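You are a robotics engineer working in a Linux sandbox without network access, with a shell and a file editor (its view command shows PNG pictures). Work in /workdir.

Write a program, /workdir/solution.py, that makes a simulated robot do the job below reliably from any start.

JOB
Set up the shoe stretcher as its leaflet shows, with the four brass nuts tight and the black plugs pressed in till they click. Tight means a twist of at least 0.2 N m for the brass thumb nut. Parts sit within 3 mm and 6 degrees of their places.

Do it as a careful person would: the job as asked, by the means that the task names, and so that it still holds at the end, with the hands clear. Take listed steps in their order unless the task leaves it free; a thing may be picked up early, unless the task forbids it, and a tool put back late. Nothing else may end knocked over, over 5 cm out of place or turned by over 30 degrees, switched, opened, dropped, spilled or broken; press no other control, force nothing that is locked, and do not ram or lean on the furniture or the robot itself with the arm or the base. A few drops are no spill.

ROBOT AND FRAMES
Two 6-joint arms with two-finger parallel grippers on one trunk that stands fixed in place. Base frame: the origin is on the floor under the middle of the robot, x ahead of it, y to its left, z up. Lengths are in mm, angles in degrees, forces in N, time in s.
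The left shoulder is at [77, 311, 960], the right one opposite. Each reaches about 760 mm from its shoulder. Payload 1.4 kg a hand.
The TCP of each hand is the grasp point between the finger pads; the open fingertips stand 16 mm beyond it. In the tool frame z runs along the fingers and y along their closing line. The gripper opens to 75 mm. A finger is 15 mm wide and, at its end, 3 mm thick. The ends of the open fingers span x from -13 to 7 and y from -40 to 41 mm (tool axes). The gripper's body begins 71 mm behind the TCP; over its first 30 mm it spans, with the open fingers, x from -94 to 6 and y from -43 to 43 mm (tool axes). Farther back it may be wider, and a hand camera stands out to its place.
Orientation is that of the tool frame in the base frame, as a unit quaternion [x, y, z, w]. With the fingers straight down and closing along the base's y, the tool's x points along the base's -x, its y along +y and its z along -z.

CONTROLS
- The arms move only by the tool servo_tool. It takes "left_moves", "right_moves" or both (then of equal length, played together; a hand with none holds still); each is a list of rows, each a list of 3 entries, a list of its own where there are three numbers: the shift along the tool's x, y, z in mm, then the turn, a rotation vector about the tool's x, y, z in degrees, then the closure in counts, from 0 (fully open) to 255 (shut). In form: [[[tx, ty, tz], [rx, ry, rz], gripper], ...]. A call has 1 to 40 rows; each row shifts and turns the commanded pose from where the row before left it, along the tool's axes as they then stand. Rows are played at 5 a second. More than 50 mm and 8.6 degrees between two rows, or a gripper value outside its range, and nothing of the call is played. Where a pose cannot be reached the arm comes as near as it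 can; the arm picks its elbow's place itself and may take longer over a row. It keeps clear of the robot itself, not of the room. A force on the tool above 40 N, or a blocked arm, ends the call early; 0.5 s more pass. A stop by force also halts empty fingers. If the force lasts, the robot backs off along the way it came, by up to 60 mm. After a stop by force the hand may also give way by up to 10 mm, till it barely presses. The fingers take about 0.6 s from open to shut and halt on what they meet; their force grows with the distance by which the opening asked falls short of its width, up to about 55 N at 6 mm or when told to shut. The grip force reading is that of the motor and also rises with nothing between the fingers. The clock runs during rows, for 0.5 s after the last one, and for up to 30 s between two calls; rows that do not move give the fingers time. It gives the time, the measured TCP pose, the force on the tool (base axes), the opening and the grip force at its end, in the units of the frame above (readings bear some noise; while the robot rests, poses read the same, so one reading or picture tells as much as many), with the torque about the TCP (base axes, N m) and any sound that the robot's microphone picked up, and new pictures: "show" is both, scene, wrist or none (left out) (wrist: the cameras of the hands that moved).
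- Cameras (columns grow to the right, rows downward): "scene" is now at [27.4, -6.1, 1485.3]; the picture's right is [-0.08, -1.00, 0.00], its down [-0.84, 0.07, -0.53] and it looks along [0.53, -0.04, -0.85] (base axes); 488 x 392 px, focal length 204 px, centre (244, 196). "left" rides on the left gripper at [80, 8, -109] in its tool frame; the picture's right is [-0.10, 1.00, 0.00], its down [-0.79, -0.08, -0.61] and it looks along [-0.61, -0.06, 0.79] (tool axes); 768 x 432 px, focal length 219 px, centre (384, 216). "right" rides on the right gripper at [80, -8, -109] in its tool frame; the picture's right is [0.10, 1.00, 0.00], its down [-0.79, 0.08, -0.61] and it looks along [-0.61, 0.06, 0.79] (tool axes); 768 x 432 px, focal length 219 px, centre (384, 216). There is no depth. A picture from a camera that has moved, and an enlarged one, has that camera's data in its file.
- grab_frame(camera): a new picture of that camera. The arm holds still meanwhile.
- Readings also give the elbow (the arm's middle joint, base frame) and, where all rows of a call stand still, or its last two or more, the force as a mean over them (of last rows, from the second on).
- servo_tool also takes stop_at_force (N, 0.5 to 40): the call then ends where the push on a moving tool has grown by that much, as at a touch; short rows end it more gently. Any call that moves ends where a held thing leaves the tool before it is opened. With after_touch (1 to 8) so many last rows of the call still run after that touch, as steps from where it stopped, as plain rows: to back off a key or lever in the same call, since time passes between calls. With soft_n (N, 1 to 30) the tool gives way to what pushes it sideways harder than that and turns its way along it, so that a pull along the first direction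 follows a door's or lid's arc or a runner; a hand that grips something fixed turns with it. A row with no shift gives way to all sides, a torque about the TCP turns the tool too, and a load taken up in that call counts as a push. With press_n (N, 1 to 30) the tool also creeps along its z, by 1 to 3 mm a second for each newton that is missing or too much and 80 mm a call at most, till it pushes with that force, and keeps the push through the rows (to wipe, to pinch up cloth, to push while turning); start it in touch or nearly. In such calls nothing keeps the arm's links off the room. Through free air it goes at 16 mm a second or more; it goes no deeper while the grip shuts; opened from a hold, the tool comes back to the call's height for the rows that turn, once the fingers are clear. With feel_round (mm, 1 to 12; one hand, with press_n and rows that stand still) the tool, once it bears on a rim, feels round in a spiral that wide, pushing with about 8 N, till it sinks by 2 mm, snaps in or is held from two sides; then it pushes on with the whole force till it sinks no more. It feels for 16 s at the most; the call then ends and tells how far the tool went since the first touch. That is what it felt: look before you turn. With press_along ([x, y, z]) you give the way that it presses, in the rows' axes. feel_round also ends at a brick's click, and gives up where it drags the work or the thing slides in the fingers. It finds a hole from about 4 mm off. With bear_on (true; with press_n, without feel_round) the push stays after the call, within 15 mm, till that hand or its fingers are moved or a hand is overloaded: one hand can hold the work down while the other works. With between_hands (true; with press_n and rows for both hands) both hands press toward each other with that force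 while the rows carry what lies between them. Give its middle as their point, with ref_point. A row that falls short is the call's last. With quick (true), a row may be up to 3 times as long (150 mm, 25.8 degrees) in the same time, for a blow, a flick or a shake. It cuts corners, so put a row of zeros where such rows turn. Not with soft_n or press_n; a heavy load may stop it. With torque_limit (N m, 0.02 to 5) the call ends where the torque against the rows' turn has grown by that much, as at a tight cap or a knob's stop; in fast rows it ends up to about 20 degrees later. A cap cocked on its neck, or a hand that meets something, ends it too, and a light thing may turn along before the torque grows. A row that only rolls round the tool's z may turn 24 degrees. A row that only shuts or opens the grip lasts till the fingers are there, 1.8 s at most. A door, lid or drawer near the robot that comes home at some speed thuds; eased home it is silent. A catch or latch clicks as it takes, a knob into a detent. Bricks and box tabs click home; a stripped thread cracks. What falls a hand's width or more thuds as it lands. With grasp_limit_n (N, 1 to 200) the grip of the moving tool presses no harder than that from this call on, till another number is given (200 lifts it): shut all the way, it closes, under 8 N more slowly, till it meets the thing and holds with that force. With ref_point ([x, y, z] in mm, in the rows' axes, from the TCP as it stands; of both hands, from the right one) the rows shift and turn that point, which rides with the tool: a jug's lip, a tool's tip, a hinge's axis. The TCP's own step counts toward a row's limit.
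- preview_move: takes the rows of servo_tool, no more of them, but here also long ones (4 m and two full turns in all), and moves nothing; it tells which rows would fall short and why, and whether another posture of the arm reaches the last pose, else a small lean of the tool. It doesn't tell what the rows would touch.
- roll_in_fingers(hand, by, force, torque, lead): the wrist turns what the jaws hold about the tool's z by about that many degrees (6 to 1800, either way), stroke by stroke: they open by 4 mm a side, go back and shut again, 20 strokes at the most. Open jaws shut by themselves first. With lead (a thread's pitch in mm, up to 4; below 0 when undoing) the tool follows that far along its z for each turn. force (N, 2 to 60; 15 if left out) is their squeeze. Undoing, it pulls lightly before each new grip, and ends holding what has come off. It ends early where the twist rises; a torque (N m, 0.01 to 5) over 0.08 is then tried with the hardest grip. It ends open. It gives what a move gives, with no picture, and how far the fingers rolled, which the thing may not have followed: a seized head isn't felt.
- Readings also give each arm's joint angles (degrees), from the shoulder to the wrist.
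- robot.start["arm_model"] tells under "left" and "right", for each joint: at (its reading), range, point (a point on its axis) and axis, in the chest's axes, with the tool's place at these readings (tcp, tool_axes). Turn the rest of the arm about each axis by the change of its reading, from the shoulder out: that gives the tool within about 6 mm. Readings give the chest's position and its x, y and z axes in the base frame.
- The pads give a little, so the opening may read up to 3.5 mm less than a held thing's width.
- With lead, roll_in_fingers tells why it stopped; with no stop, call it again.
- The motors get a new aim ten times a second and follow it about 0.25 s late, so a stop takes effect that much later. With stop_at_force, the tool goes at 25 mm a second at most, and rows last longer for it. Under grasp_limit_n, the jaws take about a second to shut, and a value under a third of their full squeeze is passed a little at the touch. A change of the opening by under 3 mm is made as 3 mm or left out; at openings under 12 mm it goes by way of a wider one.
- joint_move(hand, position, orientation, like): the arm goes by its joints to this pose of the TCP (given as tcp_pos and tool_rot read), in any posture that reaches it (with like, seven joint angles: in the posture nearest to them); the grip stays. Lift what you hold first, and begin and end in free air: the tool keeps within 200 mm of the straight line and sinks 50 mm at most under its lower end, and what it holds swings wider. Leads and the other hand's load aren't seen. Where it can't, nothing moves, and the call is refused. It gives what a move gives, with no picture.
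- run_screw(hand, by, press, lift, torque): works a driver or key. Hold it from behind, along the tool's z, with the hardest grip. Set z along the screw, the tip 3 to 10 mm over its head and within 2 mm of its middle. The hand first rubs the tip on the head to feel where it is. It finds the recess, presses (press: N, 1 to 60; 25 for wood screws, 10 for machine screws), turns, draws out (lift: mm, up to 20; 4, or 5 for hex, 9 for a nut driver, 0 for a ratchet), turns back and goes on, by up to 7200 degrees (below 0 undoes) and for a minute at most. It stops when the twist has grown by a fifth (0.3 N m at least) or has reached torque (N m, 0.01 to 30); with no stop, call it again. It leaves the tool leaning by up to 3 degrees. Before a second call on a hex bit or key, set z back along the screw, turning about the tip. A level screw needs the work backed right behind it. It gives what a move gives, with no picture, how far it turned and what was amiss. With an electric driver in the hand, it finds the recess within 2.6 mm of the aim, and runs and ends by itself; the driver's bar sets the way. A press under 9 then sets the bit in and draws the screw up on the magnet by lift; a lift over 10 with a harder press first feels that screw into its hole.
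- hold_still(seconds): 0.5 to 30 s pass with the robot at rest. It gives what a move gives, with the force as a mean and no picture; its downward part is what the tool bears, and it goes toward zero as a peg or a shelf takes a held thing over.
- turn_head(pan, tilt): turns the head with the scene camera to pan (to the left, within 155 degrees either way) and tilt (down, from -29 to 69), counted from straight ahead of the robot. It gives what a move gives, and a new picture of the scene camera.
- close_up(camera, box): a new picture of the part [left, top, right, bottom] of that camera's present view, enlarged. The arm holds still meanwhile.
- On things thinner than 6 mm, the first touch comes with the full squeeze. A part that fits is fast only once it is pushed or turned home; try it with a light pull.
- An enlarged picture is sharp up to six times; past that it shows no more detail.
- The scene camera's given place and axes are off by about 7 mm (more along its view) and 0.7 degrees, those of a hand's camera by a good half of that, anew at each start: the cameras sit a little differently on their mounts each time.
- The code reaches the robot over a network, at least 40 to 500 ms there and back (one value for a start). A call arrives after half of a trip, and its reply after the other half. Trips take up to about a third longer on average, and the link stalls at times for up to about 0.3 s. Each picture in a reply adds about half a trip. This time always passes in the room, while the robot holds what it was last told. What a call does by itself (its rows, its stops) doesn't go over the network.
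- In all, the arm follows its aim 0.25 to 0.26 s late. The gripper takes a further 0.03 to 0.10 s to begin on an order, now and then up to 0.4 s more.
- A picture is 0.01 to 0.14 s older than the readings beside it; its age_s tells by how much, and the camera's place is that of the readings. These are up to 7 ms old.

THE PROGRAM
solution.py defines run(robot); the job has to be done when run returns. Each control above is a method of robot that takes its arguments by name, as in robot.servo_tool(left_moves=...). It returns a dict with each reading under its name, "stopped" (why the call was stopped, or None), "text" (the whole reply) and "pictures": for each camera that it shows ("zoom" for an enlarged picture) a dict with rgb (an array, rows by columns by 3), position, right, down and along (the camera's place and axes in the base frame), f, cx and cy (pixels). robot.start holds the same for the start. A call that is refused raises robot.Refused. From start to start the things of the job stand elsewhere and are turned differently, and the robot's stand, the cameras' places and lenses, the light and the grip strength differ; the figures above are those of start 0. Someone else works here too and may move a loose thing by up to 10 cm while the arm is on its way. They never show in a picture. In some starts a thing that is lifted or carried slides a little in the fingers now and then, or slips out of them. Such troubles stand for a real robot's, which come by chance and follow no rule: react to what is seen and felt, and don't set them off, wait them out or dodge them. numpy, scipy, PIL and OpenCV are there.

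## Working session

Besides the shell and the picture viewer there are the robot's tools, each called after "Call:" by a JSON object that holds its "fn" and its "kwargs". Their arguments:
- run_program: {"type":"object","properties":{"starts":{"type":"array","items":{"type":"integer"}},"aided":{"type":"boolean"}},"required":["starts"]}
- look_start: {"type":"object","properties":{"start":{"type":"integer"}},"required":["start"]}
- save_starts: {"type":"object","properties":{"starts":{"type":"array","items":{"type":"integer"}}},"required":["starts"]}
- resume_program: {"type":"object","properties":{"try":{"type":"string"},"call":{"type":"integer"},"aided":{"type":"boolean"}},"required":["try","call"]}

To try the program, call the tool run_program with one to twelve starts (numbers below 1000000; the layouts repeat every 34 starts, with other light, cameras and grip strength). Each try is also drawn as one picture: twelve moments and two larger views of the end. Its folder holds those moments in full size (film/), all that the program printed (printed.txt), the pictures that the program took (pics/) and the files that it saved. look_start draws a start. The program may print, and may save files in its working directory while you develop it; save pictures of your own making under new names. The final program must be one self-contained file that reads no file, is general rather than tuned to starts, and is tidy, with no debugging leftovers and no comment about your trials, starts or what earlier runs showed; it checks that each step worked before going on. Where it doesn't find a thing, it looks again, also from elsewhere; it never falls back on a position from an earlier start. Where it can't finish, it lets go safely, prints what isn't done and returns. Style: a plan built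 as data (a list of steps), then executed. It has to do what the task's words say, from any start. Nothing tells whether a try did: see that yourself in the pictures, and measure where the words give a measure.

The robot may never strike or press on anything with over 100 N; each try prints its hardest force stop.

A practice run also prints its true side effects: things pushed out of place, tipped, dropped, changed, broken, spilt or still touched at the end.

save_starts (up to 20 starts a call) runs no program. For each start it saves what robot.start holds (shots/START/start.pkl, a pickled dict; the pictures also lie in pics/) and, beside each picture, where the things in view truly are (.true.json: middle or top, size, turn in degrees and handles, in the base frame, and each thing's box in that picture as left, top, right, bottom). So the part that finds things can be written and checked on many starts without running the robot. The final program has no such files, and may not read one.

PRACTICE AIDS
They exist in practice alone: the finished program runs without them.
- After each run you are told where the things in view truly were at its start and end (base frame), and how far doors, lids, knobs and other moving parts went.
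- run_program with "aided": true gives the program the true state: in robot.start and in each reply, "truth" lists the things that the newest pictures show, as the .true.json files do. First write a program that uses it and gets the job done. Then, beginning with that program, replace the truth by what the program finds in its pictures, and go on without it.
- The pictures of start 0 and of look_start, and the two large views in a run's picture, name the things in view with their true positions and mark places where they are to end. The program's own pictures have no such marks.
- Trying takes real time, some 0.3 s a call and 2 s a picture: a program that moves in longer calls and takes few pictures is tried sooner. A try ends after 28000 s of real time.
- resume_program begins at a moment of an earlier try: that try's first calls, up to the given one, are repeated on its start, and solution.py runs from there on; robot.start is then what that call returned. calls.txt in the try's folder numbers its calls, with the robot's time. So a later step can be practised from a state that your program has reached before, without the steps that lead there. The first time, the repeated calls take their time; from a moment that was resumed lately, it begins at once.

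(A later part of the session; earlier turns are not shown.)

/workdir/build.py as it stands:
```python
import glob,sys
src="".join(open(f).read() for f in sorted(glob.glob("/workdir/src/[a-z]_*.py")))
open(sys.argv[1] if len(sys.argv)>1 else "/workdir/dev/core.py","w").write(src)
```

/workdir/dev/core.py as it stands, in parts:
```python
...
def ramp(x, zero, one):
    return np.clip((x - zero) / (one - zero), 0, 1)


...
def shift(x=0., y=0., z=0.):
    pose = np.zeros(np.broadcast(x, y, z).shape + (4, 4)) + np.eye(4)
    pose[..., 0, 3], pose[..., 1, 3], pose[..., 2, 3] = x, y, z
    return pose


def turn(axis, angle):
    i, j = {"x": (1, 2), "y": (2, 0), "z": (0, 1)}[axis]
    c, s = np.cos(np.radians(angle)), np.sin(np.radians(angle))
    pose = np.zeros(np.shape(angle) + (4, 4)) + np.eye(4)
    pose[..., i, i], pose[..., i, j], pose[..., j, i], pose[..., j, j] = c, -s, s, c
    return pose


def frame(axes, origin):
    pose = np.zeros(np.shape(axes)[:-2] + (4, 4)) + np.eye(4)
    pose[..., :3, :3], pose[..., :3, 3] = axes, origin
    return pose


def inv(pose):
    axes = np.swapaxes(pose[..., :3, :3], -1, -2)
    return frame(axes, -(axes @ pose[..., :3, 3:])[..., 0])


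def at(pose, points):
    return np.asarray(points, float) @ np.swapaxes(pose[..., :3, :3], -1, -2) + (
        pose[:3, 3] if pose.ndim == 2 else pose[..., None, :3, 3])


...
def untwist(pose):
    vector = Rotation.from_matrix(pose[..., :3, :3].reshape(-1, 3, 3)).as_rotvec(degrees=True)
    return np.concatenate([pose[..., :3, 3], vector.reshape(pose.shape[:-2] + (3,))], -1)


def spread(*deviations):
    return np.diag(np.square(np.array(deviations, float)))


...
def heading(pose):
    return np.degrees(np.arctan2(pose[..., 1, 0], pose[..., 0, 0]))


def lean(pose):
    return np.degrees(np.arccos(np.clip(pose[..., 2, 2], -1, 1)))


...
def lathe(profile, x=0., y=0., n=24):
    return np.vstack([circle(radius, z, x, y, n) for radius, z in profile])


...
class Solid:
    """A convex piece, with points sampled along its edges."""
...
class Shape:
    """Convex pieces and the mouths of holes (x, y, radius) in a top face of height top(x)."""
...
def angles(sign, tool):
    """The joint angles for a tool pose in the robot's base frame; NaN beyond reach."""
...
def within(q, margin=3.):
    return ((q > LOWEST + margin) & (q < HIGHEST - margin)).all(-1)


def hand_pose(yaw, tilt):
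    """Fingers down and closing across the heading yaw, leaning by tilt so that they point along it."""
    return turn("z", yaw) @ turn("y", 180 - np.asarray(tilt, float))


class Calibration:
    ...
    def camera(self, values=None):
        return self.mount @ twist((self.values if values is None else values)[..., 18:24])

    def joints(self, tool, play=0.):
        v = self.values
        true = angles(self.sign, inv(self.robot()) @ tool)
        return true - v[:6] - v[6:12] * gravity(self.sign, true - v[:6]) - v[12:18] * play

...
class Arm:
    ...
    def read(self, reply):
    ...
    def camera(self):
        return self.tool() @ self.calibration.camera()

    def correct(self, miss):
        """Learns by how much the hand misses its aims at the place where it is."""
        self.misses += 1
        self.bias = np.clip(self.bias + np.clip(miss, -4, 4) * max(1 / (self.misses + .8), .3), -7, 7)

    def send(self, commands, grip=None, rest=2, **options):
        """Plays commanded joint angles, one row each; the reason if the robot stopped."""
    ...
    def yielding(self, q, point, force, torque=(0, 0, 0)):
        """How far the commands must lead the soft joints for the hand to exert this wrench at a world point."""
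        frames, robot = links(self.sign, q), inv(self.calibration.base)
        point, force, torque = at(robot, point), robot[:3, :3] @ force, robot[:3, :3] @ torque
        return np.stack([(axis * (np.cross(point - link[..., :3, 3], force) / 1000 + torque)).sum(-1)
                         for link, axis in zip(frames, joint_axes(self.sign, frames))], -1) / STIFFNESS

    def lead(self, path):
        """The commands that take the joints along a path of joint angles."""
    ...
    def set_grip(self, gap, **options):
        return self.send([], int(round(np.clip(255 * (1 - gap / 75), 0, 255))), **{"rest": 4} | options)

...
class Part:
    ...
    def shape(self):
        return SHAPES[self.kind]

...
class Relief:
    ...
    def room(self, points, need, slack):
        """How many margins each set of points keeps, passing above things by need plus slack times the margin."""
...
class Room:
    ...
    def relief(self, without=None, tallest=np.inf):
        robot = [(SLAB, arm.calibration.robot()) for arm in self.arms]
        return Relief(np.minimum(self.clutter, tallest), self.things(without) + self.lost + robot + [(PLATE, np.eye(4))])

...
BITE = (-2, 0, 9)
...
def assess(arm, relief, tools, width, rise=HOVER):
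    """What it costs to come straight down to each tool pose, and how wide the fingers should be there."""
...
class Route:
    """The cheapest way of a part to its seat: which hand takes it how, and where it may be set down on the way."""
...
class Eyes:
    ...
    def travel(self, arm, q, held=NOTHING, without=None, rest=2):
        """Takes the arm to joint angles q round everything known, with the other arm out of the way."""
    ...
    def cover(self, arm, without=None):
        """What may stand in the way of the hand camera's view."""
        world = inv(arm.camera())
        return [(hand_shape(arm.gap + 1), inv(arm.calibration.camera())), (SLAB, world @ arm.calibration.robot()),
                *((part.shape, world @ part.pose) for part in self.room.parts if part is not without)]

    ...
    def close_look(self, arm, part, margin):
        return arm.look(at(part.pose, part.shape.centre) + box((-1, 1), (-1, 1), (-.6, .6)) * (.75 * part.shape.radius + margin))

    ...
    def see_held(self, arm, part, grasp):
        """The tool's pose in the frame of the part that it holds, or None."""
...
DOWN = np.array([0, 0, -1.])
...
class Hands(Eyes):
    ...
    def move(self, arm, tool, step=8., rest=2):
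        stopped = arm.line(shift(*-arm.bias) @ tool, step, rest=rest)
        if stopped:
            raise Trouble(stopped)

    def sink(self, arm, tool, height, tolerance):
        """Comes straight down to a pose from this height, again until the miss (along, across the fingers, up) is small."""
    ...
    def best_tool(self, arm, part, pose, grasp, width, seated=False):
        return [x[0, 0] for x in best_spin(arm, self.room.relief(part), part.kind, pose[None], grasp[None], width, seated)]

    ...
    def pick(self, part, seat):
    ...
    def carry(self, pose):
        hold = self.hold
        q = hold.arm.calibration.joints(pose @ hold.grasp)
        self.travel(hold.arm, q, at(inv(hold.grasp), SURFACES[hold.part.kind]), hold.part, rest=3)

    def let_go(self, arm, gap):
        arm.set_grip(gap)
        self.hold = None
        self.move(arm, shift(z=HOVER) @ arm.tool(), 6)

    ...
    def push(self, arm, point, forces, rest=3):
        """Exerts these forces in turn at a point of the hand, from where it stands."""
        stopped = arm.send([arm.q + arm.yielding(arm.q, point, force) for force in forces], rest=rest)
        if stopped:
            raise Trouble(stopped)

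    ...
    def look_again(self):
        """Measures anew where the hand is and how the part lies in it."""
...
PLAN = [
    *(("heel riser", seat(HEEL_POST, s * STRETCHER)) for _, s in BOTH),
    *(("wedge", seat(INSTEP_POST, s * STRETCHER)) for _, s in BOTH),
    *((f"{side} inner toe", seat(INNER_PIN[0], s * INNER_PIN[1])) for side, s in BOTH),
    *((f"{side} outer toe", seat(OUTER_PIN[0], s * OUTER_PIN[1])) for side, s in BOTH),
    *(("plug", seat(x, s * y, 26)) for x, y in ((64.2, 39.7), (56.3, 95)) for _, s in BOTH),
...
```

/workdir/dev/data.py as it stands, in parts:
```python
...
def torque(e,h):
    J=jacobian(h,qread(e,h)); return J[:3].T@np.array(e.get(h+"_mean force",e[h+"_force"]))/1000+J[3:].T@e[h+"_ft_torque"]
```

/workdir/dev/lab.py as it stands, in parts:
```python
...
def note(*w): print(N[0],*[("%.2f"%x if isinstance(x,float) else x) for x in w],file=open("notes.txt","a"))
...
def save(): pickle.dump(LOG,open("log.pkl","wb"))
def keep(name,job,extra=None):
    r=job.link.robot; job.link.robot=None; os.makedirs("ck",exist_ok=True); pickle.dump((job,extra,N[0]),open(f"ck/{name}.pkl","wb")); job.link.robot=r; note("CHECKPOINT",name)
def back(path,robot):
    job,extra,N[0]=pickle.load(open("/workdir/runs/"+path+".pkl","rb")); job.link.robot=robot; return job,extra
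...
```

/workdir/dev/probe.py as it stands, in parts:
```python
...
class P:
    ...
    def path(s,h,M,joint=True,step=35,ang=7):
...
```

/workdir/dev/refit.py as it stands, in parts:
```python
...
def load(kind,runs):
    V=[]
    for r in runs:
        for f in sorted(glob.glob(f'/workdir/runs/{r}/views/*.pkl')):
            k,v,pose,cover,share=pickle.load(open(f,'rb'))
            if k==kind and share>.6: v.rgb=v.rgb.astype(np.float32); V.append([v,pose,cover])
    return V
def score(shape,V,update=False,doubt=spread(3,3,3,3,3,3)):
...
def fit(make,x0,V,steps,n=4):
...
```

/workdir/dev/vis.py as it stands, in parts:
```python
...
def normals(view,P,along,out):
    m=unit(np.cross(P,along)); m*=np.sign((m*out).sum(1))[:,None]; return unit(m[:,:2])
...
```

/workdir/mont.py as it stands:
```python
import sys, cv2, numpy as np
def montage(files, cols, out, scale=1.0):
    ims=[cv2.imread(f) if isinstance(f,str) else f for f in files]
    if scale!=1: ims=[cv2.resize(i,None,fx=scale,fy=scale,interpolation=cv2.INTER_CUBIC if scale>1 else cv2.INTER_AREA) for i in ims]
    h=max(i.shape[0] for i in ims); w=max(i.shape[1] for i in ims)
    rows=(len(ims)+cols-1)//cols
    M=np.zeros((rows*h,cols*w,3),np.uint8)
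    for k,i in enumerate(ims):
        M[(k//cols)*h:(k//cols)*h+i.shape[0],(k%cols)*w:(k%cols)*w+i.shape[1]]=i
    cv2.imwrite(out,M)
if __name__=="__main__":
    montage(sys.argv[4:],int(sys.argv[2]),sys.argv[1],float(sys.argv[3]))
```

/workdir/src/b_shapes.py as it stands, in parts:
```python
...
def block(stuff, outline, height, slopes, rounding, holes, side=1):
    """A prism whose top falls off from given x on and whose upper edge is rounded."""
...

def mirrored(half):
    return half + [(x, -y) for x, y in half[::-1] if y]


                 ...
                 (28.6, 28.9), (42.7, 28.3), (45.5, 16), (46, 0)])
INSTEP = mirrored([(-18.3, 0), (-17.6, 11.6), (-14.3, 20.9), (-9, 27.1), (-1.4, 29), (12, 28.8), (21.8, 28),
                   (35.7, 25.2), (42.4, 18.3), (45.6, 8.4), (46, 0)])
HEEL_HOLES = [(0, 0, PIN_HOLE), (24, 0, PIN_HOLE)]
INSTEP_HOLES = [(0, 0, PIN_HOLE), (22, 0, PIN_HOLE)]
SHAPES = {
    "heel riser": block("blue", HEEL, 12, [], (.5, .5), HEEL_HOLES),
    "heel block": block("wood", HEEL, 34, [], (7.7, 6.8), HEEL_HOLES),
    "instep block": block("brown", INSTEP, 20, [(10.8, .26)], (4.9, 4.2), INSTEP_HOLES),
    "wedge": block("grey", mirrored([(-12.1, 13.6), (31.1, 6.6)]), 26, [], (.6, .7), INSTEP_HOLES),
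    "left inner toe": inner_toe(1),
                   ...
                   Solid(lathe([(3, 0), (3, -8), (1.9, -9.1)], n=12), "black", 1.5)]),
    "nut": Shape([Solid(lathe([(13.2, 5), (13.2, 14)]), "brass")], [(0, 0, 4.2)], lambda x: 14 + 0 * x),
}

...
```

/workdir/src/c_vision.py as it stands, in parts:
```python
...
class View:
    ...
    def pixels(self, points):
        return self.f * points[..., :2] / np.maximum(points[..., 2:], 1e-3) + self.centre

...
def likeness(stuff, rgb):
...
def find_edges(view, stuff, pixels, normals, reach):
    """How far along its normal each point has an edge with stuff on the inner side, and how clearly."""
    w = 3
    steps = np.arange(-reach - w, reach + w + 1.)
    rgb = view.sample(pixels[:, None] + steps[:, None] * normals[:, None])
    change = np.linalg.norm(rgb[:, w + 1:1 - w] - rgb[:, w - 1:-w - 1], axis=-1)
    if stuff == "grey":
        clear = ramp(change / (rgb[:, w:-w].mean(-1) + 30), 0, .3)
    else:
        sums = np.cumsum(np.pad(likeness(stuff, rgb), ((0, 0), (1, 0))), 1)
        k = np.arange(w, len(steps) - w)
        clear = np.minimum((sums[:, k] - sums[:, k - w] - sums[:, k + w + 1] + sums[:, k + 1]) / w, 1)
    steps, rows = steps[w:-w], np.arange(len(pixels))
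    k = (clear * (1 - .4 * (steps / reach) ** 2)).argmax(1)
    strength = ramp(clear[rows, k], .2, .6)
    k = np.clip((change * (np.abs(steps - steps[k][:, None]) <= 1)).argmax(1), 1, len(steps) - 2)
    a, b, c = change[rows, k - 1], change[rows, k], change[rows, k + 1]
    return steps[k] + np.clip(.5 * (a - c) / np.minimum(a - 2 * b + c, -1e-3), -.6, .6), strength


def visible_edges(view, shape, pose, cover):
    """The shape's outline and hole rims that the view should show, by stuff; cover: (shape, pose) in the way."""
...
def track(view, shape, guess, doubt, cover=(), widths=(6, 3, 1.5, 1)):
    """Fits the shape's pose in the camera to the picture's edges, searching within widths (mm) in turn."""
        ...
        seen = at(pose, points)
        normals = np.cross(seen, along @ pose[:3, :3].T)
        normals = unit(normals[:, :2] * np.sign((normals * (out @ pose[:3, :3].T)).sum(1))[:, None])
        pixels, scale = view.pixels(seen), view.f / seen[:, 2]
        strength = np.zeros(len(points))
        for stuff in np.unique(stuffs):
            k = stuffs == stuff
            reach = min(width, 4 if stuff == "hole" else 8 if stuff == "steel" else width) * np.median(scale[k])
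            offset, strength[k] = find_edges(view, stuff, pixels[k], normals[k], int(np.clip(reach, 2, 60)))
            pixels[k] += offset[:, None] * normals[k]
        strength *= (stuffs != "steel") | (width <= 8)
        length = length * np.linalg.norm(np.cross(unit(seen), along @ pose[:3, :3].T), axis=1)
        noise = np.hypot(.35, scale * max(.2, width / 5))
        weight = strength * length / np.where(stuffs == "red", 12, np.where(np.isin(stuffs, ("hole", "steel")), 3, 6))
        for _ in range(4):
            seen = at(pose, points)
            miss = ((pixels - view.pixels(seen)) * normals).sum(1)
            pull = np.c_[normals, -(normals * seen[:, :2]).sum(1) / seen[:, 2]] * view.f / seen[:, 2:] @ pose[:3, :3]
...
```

View /workdir/v/n.png

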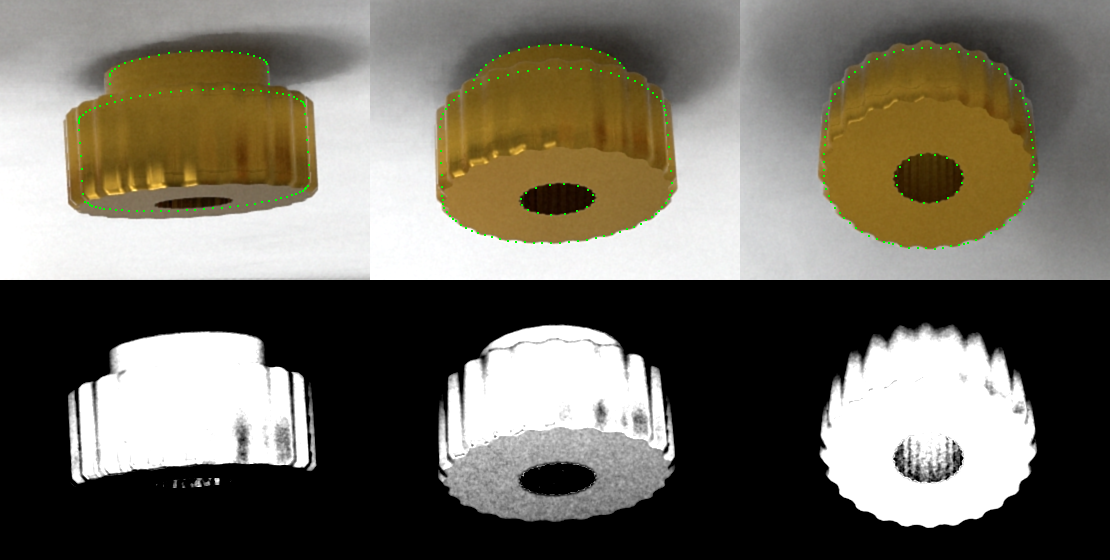

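```bash
cd /workdir && python3 - <<'E'
import re
s=open('src/c_vision.py').read()
s=s.replace('''    if stuff == "grey":
        clear = ramp(change / (rgb[:, w:-w].mean(-1) + 30), 0, .3)
    else:
        sums = np.cumsum(np.pad(likeness(stuff, rgb), ((0, 0), (1, 0))), 1)
        k = np.arange(w, len(steps) - w)
        clear = np.minimum((sums[:, k] - sums[:, k - w] - sums[:, k + w + 1] + sums[:, k + 1]) / w, 1)
''','''    clear = ramp(change / (rgb[:, w:-w].mean(-1) + 30), 0, .3)
    if stuff != "grey":
        sums = np.cumsum(np.pad(likeness(stuff, rgb), ((0, 0), (1, 0))), 1)
        k = np.arange(w, len(steps) - w)
        parting = np.minimum((sums[:, k] - sums[:, k - w] - sums[:, k + w + 1] + sums[:, k + 1]) / w, 1)
        clear = .7 * clear + .3 * parting if stuff == "brass" else parting
''')
open('src/c_vision.py','w').write(s)
E
python3 build.py && cd dev && cat > t10.py <<'E'
from refit import *
N=pickle.load(open('/workdir/runs/043_start16/nutviews.pkl','rb'))
def nut(x): return Shape([Solid(lathe([(x[0],x[1]),(x[0],14-x[4]),(x[0]-x[4],14)]),"brass",1.5),Solid(lathe([(x[2],0),(x[2],x[1]+.5)]),"brass",1.5)],[(0,0,x[3])],lambda x:14+0*x)
x0=[13.7,5,9,4.1,.3]; V=[]; ims=[]
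for v,c,p in N:
    f=track(v,nut(x0),inv(c)@p,spread(6,6,2,.4,.4,.01),(),(12,8,5,3,1.5,1,1)); V.append([v,f.pose,()]); print(f.share,f.holes,(c@f.pose)[:3,3])
x=fit(nut,x0,V,[.2,.3,.3,.1,.1])
for (v,pose,_),(_,c,p) in zip(V,N):
    print((c@pose)[:3,3])
    im=np.uint8(np.clip(v.rgb[...,::-1]*1.3,0,255)).copy()
    for u in v.pixels(at(pose,visible_edges(v,nut(x),pose,())[1])).round().astype(int): im[u[1]:u[1]+2,u[0]:u[0]+2]=(0,255,0)
    ims.append(im[90:370,200:570])
cv2.imwrite('/workdir/v/n.png',np.hstack(ims))
E
python3 t10.py; grep -h -i -A6 '"brass' ../shots/16/pics/*scene*.true.json | head -30
```

```text
0.6642967209072778 0.0 [ 41.75 402.24 -18.42]
0.8991600389094061 1.0 [ 35.84 405.49 -16.94]
0.9592091625085121 1.0 [ 36.56 405.77 -17.71]
start 0.9938570484168184
0.7908250550789474 [13.5  4.4  9.   4.3  0.4]
0.7756171172516545 [13.5   4.4   8.82  4.3   0.4 ]
0.7643683096119692 [13.5   4.4   8.82  4.34  0.47]
0.7632512076324436 [13.5   4.4   8.82  4.34  0.45]
[[1.12 0.67 0.54]
 [0.71 0.92 0.98]]
[ 39.79 403.38 -17.92]
[ 34.74 406.32 -16.25]
[ 35.86 406.37 -16.72]
{"time_s": 0.0, "things": [{"name": "left outer toe half", "centre": [494.0, 294.0, 753.0], "size": [46.0, 146.0, 26.0], "yaw": -90.0, "tilt": 0, "foot_top_z": [740.0, 766.0], "box": [181, 169, 190, 181]}, {"name": "left inner toe half", "centre": [496.0, 222.0, 753.0], "size": [43.0, 153.0, 26.0], "yaw": -86.0, "tilt": 0, "foot_top_z": [740.0, 766.0], "box": [199, 154, 211, 185]}, {"name": "spreader wedge", "centre": [447.0, 383.0, 753.0], "size": [27.0, 43.0, 26.0], "yaw": 84.0, "tilt": 0, "foot_top_z": [740.0, 766.0], "box": [153, 164, 163, 178]}, {"name": "instep block", "centre": [598.0, 413.0, 750.0], "size": [58.0, 64.0, 20.0], "yaw": -41.0, "tilt": 0, "foot_top_z": [740.0, 760.0], "box": [154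, 132, 170, 147]}, {"name": "heel riser", "centre": [357.0, 250.0, 746.0], "size": [58.0, 72.0, 12.0], "yaw": -80.0, "tilt": 0, "foot_top_z": [740.0, 752.0], "box": [180, 189, 198, 209]}, {"name": "heel block", "centre": [255.0, 223.0, 757.0], "size": [58.0, 72.0, 34.0], "yaw": 77.0, "tilt": 0, "foot_top_z": [740.0, 774.0], "box": [175, 215, 200, 240]}, {"name": "right outer toe half", "centre": [419.0, -256.0, 753.0], "size": [46.0, 146.0, 26.0], "yaw": -100.0, "tilt": 0, "foot_top_z": [740.0, 766.0], "box": [330, 188, 345, 221]}, {"name": "right inner toe half", "centre": [513.0, -151.0, 753.0], "size": [43.0, 153.0, 26.0], "yaw": -98.0, "tilt": 0, "foot_top_z": [740.0, 766.0], "box": [299, 160, 312, 192]}, {"name": "spreader wedge", "centre": [538.0, -294.0, 753.0], "size": [27.0, 43.0, 26.0], "yaw": 67.0, "tilt": 0, "foot_top_z": [740.0, 766.0]}, {"name": "instep block", "centre": [645.0, -247.0, 750.0], "size": [58.0, 64.0, 20.0], "yaw": 172.0, "tilt": 0, "foot_top_z": [740.0, 760.0]}, {"name": "heel riser", "centre": [352.0, -147.0, 746.0], "size": [58.0, 72.0, 12.0], "yaw": -61.0, "tilt": 0, "foot_top_z": [740.0, 752.0], "box": [292, 202, 315, 225]}, {"name": "heel block", "centre": [277.0, -246.0, 757.0], "size": [58.0, 72.0, 34.0], "yaw": 104.0, "tilt": 0, "foot_top_z": [740.0, 774.0], "box": [325, 227, 350, 252]}, {"name": "pressure plug", "centre": [273.0, 330.0, 749.0], "size": [18.0, 18.0, 22.0], "yaw": 180.0, "tilt": 90, "foot_top_z": [740.0, 758.0], "box": [155, 215, 162, 221]}, {"name": "pressure plug", "centre": [257.0, 104.0, 749.0], "size": [18.0, 18.0, 22.0], "yaw": 61.0, "tilt": 90, "foot_top_z": [740.0, 758.0]}, {"name": "brass thumb nut", "centre": [459.0, 436.0, 747.0], "size": [27.0, 27.0, 14.0], "yaw": -89.0, "tilt": 0, "foot_top_z": [740.0, 754.0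], "box": [141, 164, 149, 171]}, {"name": "brass thumb nut", "centre": [236.0, 444.0, 747.0], "size": [27.0, 27.0, 14.0], "yaw": -143.0, "tilt": 0, "foot_top_z": [740.0, 754.0], "box": [116, 220, 126, 229]}]}
```

View /workdir/v/n.png

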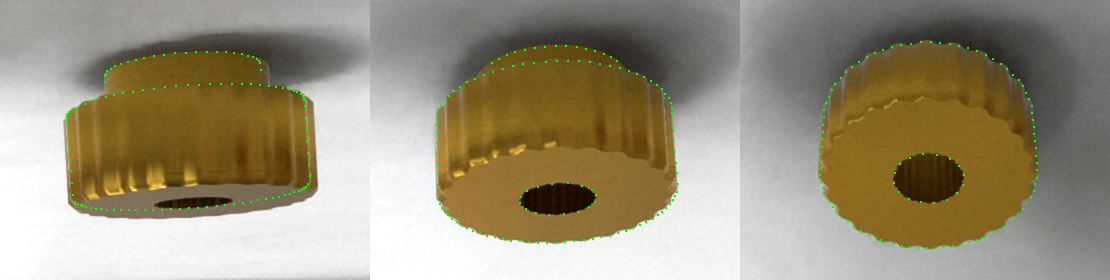

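```bash
cd /workdir && python3 - <<'E'
s=open('src/c_vision.py').read()
s=s.replace('''    clear = ramp(change / (rgb[:, w:-w].mean(-1) + 30), 0, .3)
    if stuff != "grey":
        sums = np.cumsum(np.pad(likeness(stuff, rgb), ((0, 0), (1, 0))), 1)
        k = np.arange(w, len(steps) - w)
        parting = np.minimum((sums[:, k] - sums[:, k - w] - sums[:, k + w + 1] + sums[:, k + 1]) / w, 1)
        clear = .7 * clear + .3 * parting if stuff == "brass" else parting
''','''    contrast = change / (rgb[:, w:-w].mean(-1) + 30)
    if stuff == "grey":
        clear = ramp(contrast, 0, .3)
    elif stuff == "brass":
        clear = 1.2 * np.sqrt(contrast)
    else:
        sums = np.cumsum(np.pad(likeness(stuff, rgb), ((0, 0), (1, 0))), 1)
        k = np.arange(w, len(steps) - w)
        clear = np.minimum((sums[:, k] - sums[:, k - w] - sums[:, k + w + 1] + sums[:, k + 1]) / w, 1)
''')
open('src/c_vision.py','w').write(s)
E
python3 build.py && cd dev && sed -i 's/x0=\[13.7,5,9,4.1,.3\]/x0=[13.5,4.5,8.9,4.3,.45]/' t10.py && python3 t10.py
```

```text
0.9654889567609971 0.0 [ 34.33 407.16 -16.1 ]
0.9661005789619668 1.0 [ 34.71 406.22 -16.22]
0.9756984333080326 1.0 [ 35.91 406.2  -16.68]
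start 0.35688140444116456
0.3605828287206123 [13.5   4.5   8.9   4.3   0.45]
0.3310629864818484 [13.5   4.32  8.9   4.24  0.51]
0.31514102748685907 [13.5   4.32  9.01  4.31  0.62]
0.30974285976820015 [13.5   4.38  8.94  4.25  0.73]
[[0.22 0.34 0.42]
 [0.98 0.99 0.98]]
[ 34.12 407.36 -16.  ]
[ 34.62 406.36 -16.09]
[ 35.81 406.41 -16.38]
```

View /workdir/v/n.png

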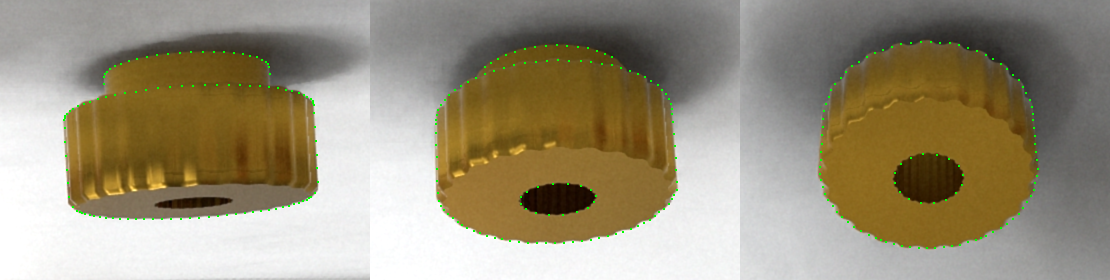

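```bash
cd /workdir && python3 - <<'E'
s=open('src/b_shapes.py').read()
s=s.replace('''    "nut": Shape([Solid(lathe([(13.2, 5), (13.2, 14)]), "brass")], [(0, 0, 4.2)], lambda x: 14 + 0 * x),
''','''    "nut": Shape([Solid(lathe([(13.5, 4.4), (13.5, 13.3), (12.8, 14)]), "brass", 1.5),
                  Solid(lathe([(9, 0), (9, 4.9)]), "brass", 1.5)], [(0, 0, 4.25)], lambda x: 14 + 0 * x),
''')
s=s.replace('''def mirrored(half):''','''def bevelled(shape, start, slope):
    """A block with its top cut off by a plane that falls from x = start on."""
    def top(x):
        return shape.top(x) - slope * np.maximum(0, x - start)

    points = shape.points
    over = points[:, 2] - shape.top(start) + slope * (points[:, 0] - start)
    above, below = over > 0, over <= 0
    part = over[above, None] / (over[above, None] - over[below])
    cut = points[above, None] + part[..., None] * (points[below] - points[above, None])
    return Shape([Solid(np.vstack([points[below], cut.reshape(-1, 3)]), shape.solids[0].stuff)], shape.holes, top)


def mirrored(half):''')
s=s.replace('''INSTEP = mirrored([(-18.3, 0), (-17.6, 11.6), (-14.3, 20.9), (-9, 27.1), (-1.4, 29), (12, 28.8), (21.8, 28),
                   (35.7, 25.2), (42.4, 18.3), (45.6, 8.4), (46, 0)])''','''INSTEP = mirrored([(-18.3, 0), (-17.5, 11.5), (-14.3, 20.9), (-8.8, 26.8), (-1.5, 29.2), (12, 28.9), (21.8, 28.1),
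                   (34.9, 24.3), (42.1, 18.1), (45.6, 8.4), (46.1, 0)])''')
s=s.replace('''block("brown", INSTEP, 20, [(10.8, .26)], (4.9, 4.2), INSTEP_HOLES)''','''bevelled(block("brown", INSTEP, 20, [], (8, 5.5), INSTEP_HOLES), 14.9, .29)''')
open('src/b_shapes.py','w').write(s)
E
python3 build.py && cd dev && python3 - <<'E'
from refit import *
V=load("instep block",["042_start16","041_start16"]); print(len(V))
print(score(SHAPES["instep block"],V).T, len(SHAPES["instep block"].solids[0].samples), len(SHAPES["instep block"].points))
E
(python3 t3.py 0 1 2 3 4 5 6 7 8 9 > /tmp/a.txt &  python3 t3.py 10 11 12 13 14 15 16 17 18 19 > /tmp/b.txt; wait); cat /tmp/a.txt /tmp/b.txt
```

```text
12
[[0.37 0.6  0.68 0.75 1.59 0.47 0.42 0.47 0.41 0.45 0.41 0.64]
 [0.99 0.92 0.93 0.97 0.58 0.98 0.99 0.98 1.   0.99 1.   0.96]] 601 70
0 13s plate [528. -26.]  off [ 4.  -6.5] max 4.7
    worst [('plug', 1.44), ('plug', 1.5), ('nut', 1.54)]
    false [('plug', 1.1, array([-100.,  480.])), ('plug', 1.08, array([-247., -219.]))]
1 13s plate [520.  14.]  off [ -3.9 -15.8] max 1.7
    worst [('nut', 1.58), ('nut', 1.59), ('nut', 1.64)]
    false [('plug', 1.16, array([-97., 474.])), ('plug', 0.87, array([-250., -235.]))]
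2 16s plate [432. -29.]  off [ 8.5 -8.8] max 1.3
    worst [('nut', 1.62), ('left inner toe', 1.7), ('nut', 1.71)]
    false [('plug', 1.08, array([-97., 473.])), ('wedge', 0.9, array([-116., -341.]))]
3 14s plate [384. -12.]  MISSING nut off [10.3  8.5] max 1.8
    worst [('wedge', 1.38), ('heel riser', 1.4), ('nut', 1.56)]
    false [('plug', 1.09, array([-97., 474.])), ('wedge', 0.93, array([292., 140.]))]
4 14s plate [477.  98.]  off [ 2.3 18.3] max 3.2
    worst [('nut', 1.61), ('nut', 1.68), ('left inner toe', 1.69)]
    false [('plug', 1.18, array([-104.,  477.])), ('wedge', 0.81, array([-115., -343.]))]
5 13s plate [475. -10.]  off [-0.1  9.9] max 5.9
    worst [('nut', 1.49), ('nut', 1.54), ('nut', 1.57)]
    false [('plug', 1.14, array([-97., 474.])), ('wedge', 0.91, array([-117., -342.]))]
6 12s plate [418.  34.]  off [-6.6  4.2] max 4.0
    worst [('nut', 1.3), ('plug', 1.42), ('nut', 1.5)]
    false [('plug', 1.13, array([-96., 478.])), ('wedge', 0.8, array([ -67., -341.]))]
7 13s plate [383. -12.]  MISSING nut LOST nut[189.0, 151.0] off [8.8 8. ] max 1.8
    worst [('nut', 1.45), ('heel block', 1.5), ('nut', 1.56)]
    false [('plug', 1.06, array([-97., 475.])), ('wedge', 0.93, array([285., -10.]))]
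8 12s plate [512. -69.]  off [-12.1   1. ] max 3.7
    worst [('nut', 1.52), ('nut', 1.57), ('nut', 1.59)]
    false [('plug', 1.07, array([-97., 474.])), ('plug', 1.02, array([-247., -197.]))]
9 13s plate [533. -28.]  off [10.1 -7.9] max 6.4
    worst [('plug', 1.44), ('nut', 1.56), ('nut', 1.59)]
    false [('plug', 1.12, array([-97., 474.])), ('plug', 0.92, array([-247., -219.]))]
10 15s plate [479.  84.]  off [5.8 3.9] max 2.2
    worst [('nut', 1.53), ('plug', 1.57), ('nut', 1.57)]
    false [('plug', 1.16, array([-104.,  476.])), ('wedge', 1.01, array([ 294., -140.]))]
11 16s plate [486. -66.]  off [11.7  3.4] max 2.1
    worst [('nut', 1.57), ('nut', 1.6), ('nut', 1.61)]
    false [('plug', 1.14, array([-98., 473.])), ('plug', 0.94, array([-244., -179.]))]
12 14s plate [519.  30.]  off [-4.8 -0. ] max 1.4
    worst [('nut', 1.5), ('plug', 1.6), ('nut', 1.66)]
    false [('plug', 1.23, array([-97., 473.])), ('wedge', 0.9, array([-116., -342.]))]
13 13s plate [519.  34.]  off [-6.2  4.3] max 5.4
    worst [('nut', 1.56), ('nut', 1.63), ('nut', 1.66)]
    false [('plug', 1.28, array([-97., 473.])), ('plug', 0.9, array([-245., -239.]))]
14 14s plate [381.  31.]  MISSING nut off [7.2 1.5] max 1.5
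    worst [('heel riser', 1.41), ('nut', 1.61), ('nut', 1.65)]
    false [('plug', 1.17, array([-100.,  481.])), ('wedge', 0.87, array([-115., -342.]))]
15 14s plate [469. -80.]  off [-4.7 -9.5] max 5.5
    worst [('nut', 1.53), ('nut', 1.55), ('nut', 1.55)]
    false [('plug', 1.09, array([-101.,  476.])), ('plug', 1.01, array([-244., -175.]))]
16 13s plate [418.  28.]  off [-6.1 -1.5] max 2.9
    worst [('nut', 1.55), ('left inner toe', 1.62), ('nut', 1.69)]
    false [('plug', 1.15, array([-100.,  481.])), ('wedge', 0.98, array([-119., -341.]))]
17 13s plate [417. -75.]  off [-6.9 -5.2] max 3.4
    worst [('nut', 1.57), ('nut', 1.58), ('nut', 1.62)]
    false [('plug', 1.44, array([-97., 474.])), ('wedge', 0.9, array([-116., -341.]))]
18 14s plate [420.  77.]  off [-3.6 -3. ] max 2.5
    worst [('nut', 1.57), ('nut', 1.59), ('nut', 1.61)]
    false [('plug', 1.14, array([-104.,  475.])), ('wedge', 0.86, array([-116., -343.]))]
19 11s plate [425. -82.]  off [  1.5 -12. ] max 3.3
    worst [('left inner toe', 1.64), ('nut', 1.66), ('nut', 1.74)]
    false [('plug', 1.14, array([-101.,  472.])), ('wedge', 0.87, array([-115., -340.]))]
```

```bash
cd /workdir && cat > solution.py <<'E'
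import sys; sys.path.insert(0,"/workdir/dev")
from lab import *
def run(robot):
  try:
    J,_=back("043_start16/ck/s15",robot); OV["dump"]=("nut",); J.room.lost=[]
    kind,S=PLAN[16]
    ps=[p for p in J.room.parts if p.kind==kind and not p.fitted]
    cs=[Route(J.room,J.room.relief(p),p,S).cost for p in ps]; note(kind,np.array(cs)); p=ps[int(np.argmin(cs))]
    r=J.pick(p,S); h=J.hold; a=h.arm
    g=J.see_held(a,p,h.grasp); note(untwist(g),r.firm,r.direct)
    if g is not None: h.grasp=g
    cost,tool,gap=J.best_tool(a,p,S,h.grasp,h.width,True); S=shift(*S[:3,3])@turn("z",heading(tool@inv(h.grasp)))
    note(cost,gap,a.calibration.joints(tool),lean(tool))
    J.carry(shift(z=36)@S); J.look_again(); keep("over",J,S)
    for i in range(6):
        J.move(a,shift(z=30)@S@h.grasp,12,1)
        J.move(a,shift(z=10)@S@h.grasp,5,3)
        m=untwist(inv(shift(*S[:3,3]))@h.pose()@inv(frame(S[:3,:3],(0,0,0)))); note("peck",m,a.force,a.bias)
        J.see_held(a,p,h.grasp)
        if m[2]<13: break
        a.correct(m[:3]*(1,1,0))
    keep("on",J,S)
  except Exception: traceback.print_exc(file=sys.stdout)
  save()
E
```

```text
(no output)
```

Call:
{"fn": "resume_program", "kwargs": {"try": "043_start16", "call": 663}}

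```text
start 16: the program ran to its end; ended at 1715 s after 22 calls; force stops 0; side effects: nut heel left is still touched; picture: runs/044_start16/film.png
truly, at the start (base frame, mm): left outer toe half middle [494.0, 294.0, 753.0], turned -90.0 degrees; left inner toe half middle [496.0, 222.0, 753.0], turned -86.0 degrees; spreader wedge middle [447.0, 383.0, 753.0], turned 84.0 degrees; instep block middle [598.0, 413.0, 750.0], turned -41.0 degrees; heel riser middle [357.0, 250.0, 746.0], turned -80.0 degrees; heel block middle [255.0, 223.0, 757.0], turned 77.0 degrees; right outer toe half middle [419.0, -256.0, 753.0], turned -100.0 degrees; right inner toe half middle [513.0, -151.0, 753.0], turned -98.0 degrees; spreader wedge middle [538.0, -294.0, 753.0], turned 67.0 degrees; instep block middle [645.0, -247.0, 750.0], turned 172.0 degrees; heel riser middle [352.0, -147.0, 746.0], turned -61.0 degrees; heel block middle [277.0, -246.0, 757.0], turned 104.0 degrees; pressure plug middle [273.0, 330.0, 749.0], turned 180.0 degrees; pressure plug middle [257.0, 104.0, 749.0], turned 61.0 degrees; brass thumb nut middle [459.0, 436.0, 747.0], turned -89.0 degrees; brass thumb nut middle [236.0, 444.0, 747.0], turned -143.0 degrees
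truly, at the end (base frame, mm): left outer toe half middle [478.0, 121.0, 771.0], turned -90.0 degrees; left inner toe half middle [481.0, 72.0, 771.0], turned -90.0 degrees; instep block middle [430.0, 96.0, 794.0], turned -90.0 degrees; heel riser middle [326.0, 96.0, 764.0], turned -92.0 degrees; heel block middle [325.0, 97.0, 787.0], turned -90.0 degrees; right outer toe half middle [478.0, -61.0, 771.0], turned -90.0 degrees; right inner toe half middle [480.0, -13.0, 771.0], turned -90.0 degrees; instep block middle [430.0, -36.0, 794.0], turned -91.0 degrees; heel riser middle [326.0, -36.0, 764.0], turned -90.0 degrees; heel block middle [326.0, -36.0, 787.0], turned -90.0 degrees; pressure plug middle [488.0, 70.0, 786.0], turned 92.0 degrees; brass thumb nut middle [416.0, 97.0, 822.0], turned -5.0 degrees; pressure plug middle [481.0, 125.0, 786.0], turned 148.0 degrees; pressure plug middle [487.0, -10.0, 786.0], turned -91.0 degrees; brass thumb nut middle [237.0, -53.0, 747.0], turned -49.0 degrees; brass thumb nut middle [430.0, -362.0, 747.0], turned -101.0 degrees
```

```bash
cd /workdir/runs/044_start16 && cat notes.txt printed.txt; ls ov; cd /workdir; python3 mont.py v/m.png 2 0.7 runs/044_start16/ov/*
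```

```text
663 nut [0.4 0.8 0.4 0.8]
663 route nut left 0.40 0.20 0.20 True True
666 loose nut 0.74 0.00 [ 0.   0.9 -0.7  0.  -0.1  0. ]
666 route nut left 0.40 0.20 0.20 True True
668 sink [-1.3  2.8 -0. ] [0. 0. 0.]
669 sink [-0.9  1.9 -1.3] [-0.7 -1.6 -0. ]
671 sink [-0.6  0.7 -0.7] [-1.  -2.2 -0.5]
672 touched 26.60
673 gripped 25.90 27.00
675 held nut 0.70 0.00 [ 0.7  0.2  1.4 -0.3  1.2  0.5]
675 [  -3.3    0.2   17.4   -0.7 -178.8   -0.5] True True
675 3.21 41.90 [ 34.5  43.3  81.5  56.4  89.6 -57.6] 178.81
678 plate 0.87 0.41 627.62 [ 0.4 -0.2  0.3 -0.1 -0.1 -0.1]
679 held nut 0.72 0.06 [-0.6 -0.1  0.6 -0.5  0.2  1. ]
679 CHECKPOINT over
681 peck [-1.4  0.2 15.2 -0.1  0.2  0.2] [ 0.9 -0.3  5.5] [0. 0. 0.]
682 held nut 0.71 0.12 [-0.2 -0.   0.3 -0.7 -0.4  1. ]
684 peck [ 1.4 -0.8 11.   0.   0.2  0.1] [ 0.1 -0.   2.1] [-0.8  0.1  0. ]
685 held nut 0.91 0.82 [ 0.1  0.2  0.4 -0.2 -1.3  0.9]
685 CHECKPOINT on
0666.jpg
0675.jpg
0678.jpg
0679.jpg
0682.jpg
0685.jpg
```

View /workdir/v/m.png

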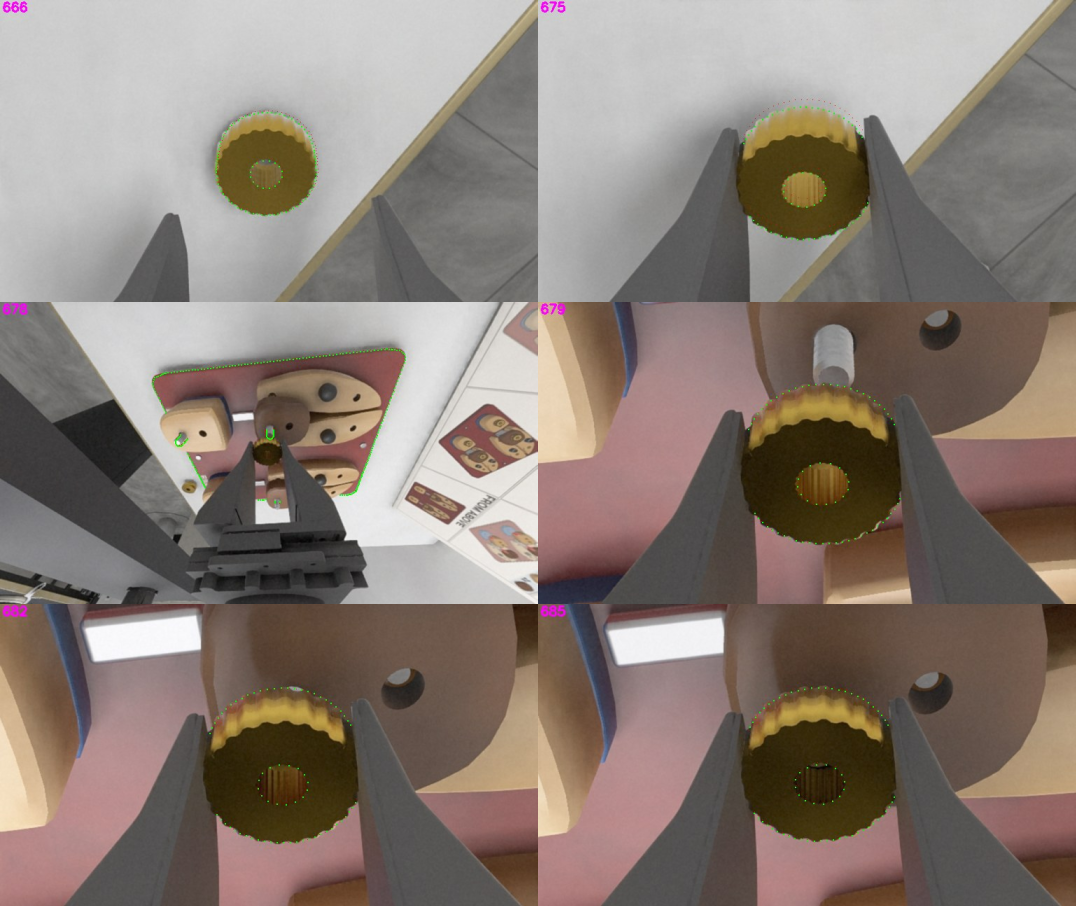

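```bash
cd /workdir && python3 - <<'E'
s=open('src/c_vision.py').read()
s=s.replace('''            offset, strength[k] = find_edges(view, stuff, pixels[k], normals[k], int(np.clip(reach, 2, 60)))
''','''            cue = "brass" if shape is SHAPES["nut"] else stuff
            offset, strength[k] = find_edges(view, cue, pixels[k], normals[k], int(np.clip(reach, 2, 60)))
''')
open('src/c_vision.py','w').write(s)
E
python3 build.py; cat > solution.py <<'E'
import sys; sys.path.insert(0,"/workdir/dev")
from lab import *
def run(robot):
  try:
    J,S=back("044_start16/ck/on",robot); OV["dump"]=("nut",)
    h=J.hold; a=h.arm; p=h.part; C=shift(*S[:3,3])
    def st(*w): 
        P=inv(C)@h.pose(); note(*w,P[:3,3],heading(P),lean(P),"F",a.force,"T",a.torque*100,"lag",angles(a.sign,a.command)-a.q,a.gap)
    for z in (6,2,-3):
        J.move(a,shift(z=z)@S@h.grasp,5,3); st("down",z)
    def stroke(deg,f,step=6):
        P=h.pose(); n=int(abs(deg)/step)+1
        poses=shift(*P[:3,3])@turn("z",heading(P)+np.linspace(0,deg,n+1)[1:])@h.grasp
        path=a.calibration.joints(poses); note("ok",within(path).all())
        a.send(a.lead(path)+a.yielding(path,P[:3,3],f*DOWN),rest=2)
    for i in range(4):
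        stroke(-20,3); st("turn",i)
    J.see_held(a,p,h.grasp)
    keep("turned",J,S)
    J.push(a,h.pose()[:3,3],[(0,0,3),(0,0,6)]); st("pull")
  except Exception: traceback.print_exc(file=sys.stdout)
  save()
E
```

```text
(no output)
```

Call:
{"fn": "resume_program", "kwargs": {"try": "044_start16", "call": 685}}

```text
start 16: the program ran to its end; ended at 1734 s after 11 calls; force stops 0; side effects: nut heel left is still touched; picture: runs/045_start16/film.png
truly, at the start (base frame, mm): left outer toe half middle [494.0, 294.0, 753.0], turned -90.0 degrees; left inner toe half middle [496.0, 222.0, 753.0], turned -86.0 degrees; spreader wedge middle [447.0, 383.0, 753.0], turned 84.0 degrees; instep block middle [598.0, 413.0, 750.0], turned -41.0 degrees; heel riser middle [357.0, 250.0, 746.0], turned -80.0 degrees; heel block middle [255.0, 223.0, 757.0], turned 77.0 degrees; right outer toe half middle [419.0, -256.0, 753.0], turned -100.0 degrees; right inner toe half middle [513.0, -151.0, 753.0], turned -98.0 degrees; spreader wedge middle [538.0, -294.0, 753.0], turned 67.0 degrees; instep block middle [645.0, -247.0, 750.0], turned 172.0 degrees; heel riser middle [352.0, -147.0, 746.0], turned -61.0 degrees; heel block middle [277.0, -246.0, 757.0], turned 104.0 degrees; pressure plug middle [273.0, 330.0, 749.0], turned 180.0 degrees; pressure plug middle [257.0, 104.0, 749.0], turned 61.0 degrees; brass thumb nut middle [459.0, 436.0, 747.0], turned -89.0 degrees; brass thumb nut middle [236.0, 444.0, 747.0], turned -143.0 degrees
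truly, at the end (base frame, mm): left outer toe half middle [478.0, 121.0, 771.0], turned -90.0 degrees; left inner toe half middle [481.0, 72.0, 771.0], turned -90.0 degrees; spreader wedge middle [425.0, 96.0, 771.0], turned -91.0 degrees; instep block middle [430.0, 96.0, 794.0], turned -90.0 degrees; heel riser middle [326.0, 96.0, 764.0], turned -92.0 degrees; heel block middle [325.0, 97.0, 787.0], turned -90.0 degrees; right outer toe half middle [478.0, -61.0, 771.0], turned -90.0 degrees; right inner toe half middle [480.0, -13.0, 771.0], turned -90.0 degrees; spreader wedge middle [425.0, -36.0, 771.0], turned -91.0 degrees; instep block middle [430.0, -36.0, 794.0], turned -91.0 degrees; heel riser middle [326.0, -36.0, 764.0], turned -90.0 degrees; heel block middle [326.0, -36.0, 787.0], turned -90.0 degrees; pressure plug middle [481.0, -65.0, 786.0], turned -162.0 degrees; brass thumb nut middle [416.0, 96.0, 818.0], turned -63.0 degrees; pressure plug middle [487.0, -10.0, 786.0], turned -91.0 degrees; brass thumb nut middle [237.0, -53.0, 747.0], turned -49.0 degrees
```

```bash
cd /workdir/runs/045_start16 && cat notes.txt printed.txt
```

```text
686 down 6 [ 1.  -1.2  8.1] -89.95 0.13 F [ 4.5 -2.5  2. ] T [-17.  10.   1.] lag [ 0.1 -0.2  1.3 -1.5  1.2 -0.2] 25.90
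687 down 2 [ 0.7 -1.4  7.3] -90.00 0.11 F [ 1.8 -2.2  7.3] T [-12.   8.  -1.] lag [-0.2  1.7  1.6 -2.2  1.2 -0.2] 25.90
688 down -3 [ 0.7 -1.5  7.1] -90.03 0.06 F [ 1.3 -2.5  9.4] T [-10.   2.   1.] lag [-0.4  2.1  2.  -3.   1.1 -0.1] 25.90
688 ok True
689 turn 0 [ 0.4 -1.6  7.8] -109.04 0.29 F [ 6.1 -4.3  2.1] T [ 6. -5.  9.] lag [ 0.2 -1.1  1.3 -1.3 -1.3 -1.6] 25.90
689 ok True
690 turn 1 [ 0.4 -0.6  7.7] -127.88 0.21 F [ 5.8 -4.   0.9] T [-14.  -9.  13.] lag [-0.2 -1.2  1.5 -1.2 -1.3 -1.7] 25.90
690 ok False
691 turn 2 [-0.3 -1.2  7.5] -147.34 0.11 F [ 4.8 -4.   1. ] T [ -9. -23.  10.] lag [-0.3 -1.1  1.4 -0.8 -1.5 -1.4] 25.90
691 ok False
692    + {'left hand out of reach, approached as far as the arm can': 'row 1 (row 1: joint 6 at its end (1 is at the shoulder); short by 3.0 mm and 3.0 degrees)'}
694 turn 3 [-0.3 -1.2  7.5] -148.26 0.11 F [ 0.5 -0.7 -0.6] T [ 3. -2.  2.] lag [-0.1 -0.   0.  -0.  -0.2  0. ] 25.90
695 held nut 0.95 1.00 [-0.4  0.1  0.4 -0.   0.5  1.1]
695 CHECKPOINT turned
696 pull [ 0.  -1.2  8.1] -148.25 0.20 F [-1.2  0.5 -5. ] T [ 2. -8.  4.] lag [-0.  -1.6 -1.  -0.5  1.  -0. ] 25.50
```

```bash
cd /workdir
cat > solution.py <<'E'
import sys; sys.path.insert(0,"/workdir/dev")
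from lab import *
def run(robot):
  try:
    J,S=back("044_start16/ck/on",robot); OV["dump"]=()
    h=J.hold; a=h.arm; p=h.part; C=shift(*S[:3,3])
    J.move(a,shift(z=3)@S@h.grasp,5,3); p.pose=shift(z=8)@C; p.fitted=True; J.let_go(a,40)
    def st(*w): note(*w,(inv(C)@a.tool())[:3,3],"F",a.force,"T",a.torque*100,"lag",angles(a.sign,a.command)-a.q,a.gap)
    def see():
        f=track(J.close_look(a,p,8),p.shape,inv(a.camera())@p.pose,spread(1,1,2,.5,.5,.01),J.cover(a,p)[:1],(4,2.5,1.5,1)); P=inv(C)@a.camera()@f.pose
        note("nut",f.share,"%.2f %.2f %.2f"%tuple(P[:3,3])); p.pose=shift(z=P[2,3])@C
    hand=hand_pose(0,20); g=shift(-at(hand,BITE)[0],0,5.5-at(hand,[(-5,0,16),(6.5,0,16)])[:,2].min())@hand
    H=np.arange(180,-181,-7.5); tools=C@turn("z",H)@g
    cost=assess(a,J.room.relief(p),tools,27.,10)[0]; note(cost)
    H=H[cost<2.2]; tools=tools[cost<2.2]; note(H)
    J.travel(a,a.calibration.joints(shift(z=30)@tools[0])); J.sink(a,tools[0],30,(2,2,2)); see()
    for i in range(22):
        path=a.calibration.joints(shift(*-a.bias)@tools)
        a.set_grip(0,rest=7,grasp_limit_n=12); st("shut")
        a.send(a.lead(path[1:])+a.yielding(path[1:],C[:3,3],2*DOWN),rest=2); st("turned",i); T=a.torque[2]
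        a.set_grip(38,rest=3)
        a.send(a.lead(path[::-1][1:]),rest=2); st("back")
        if i%2==0 or abs(T)>.25: see()
        keep(f"k{i}",J,(C,tools,a,p))
        if abs(T)>.25: break
  except Exception: traceback.print_exc(file=sys.stdout)
  save()
E
```

```text
(no output)
```

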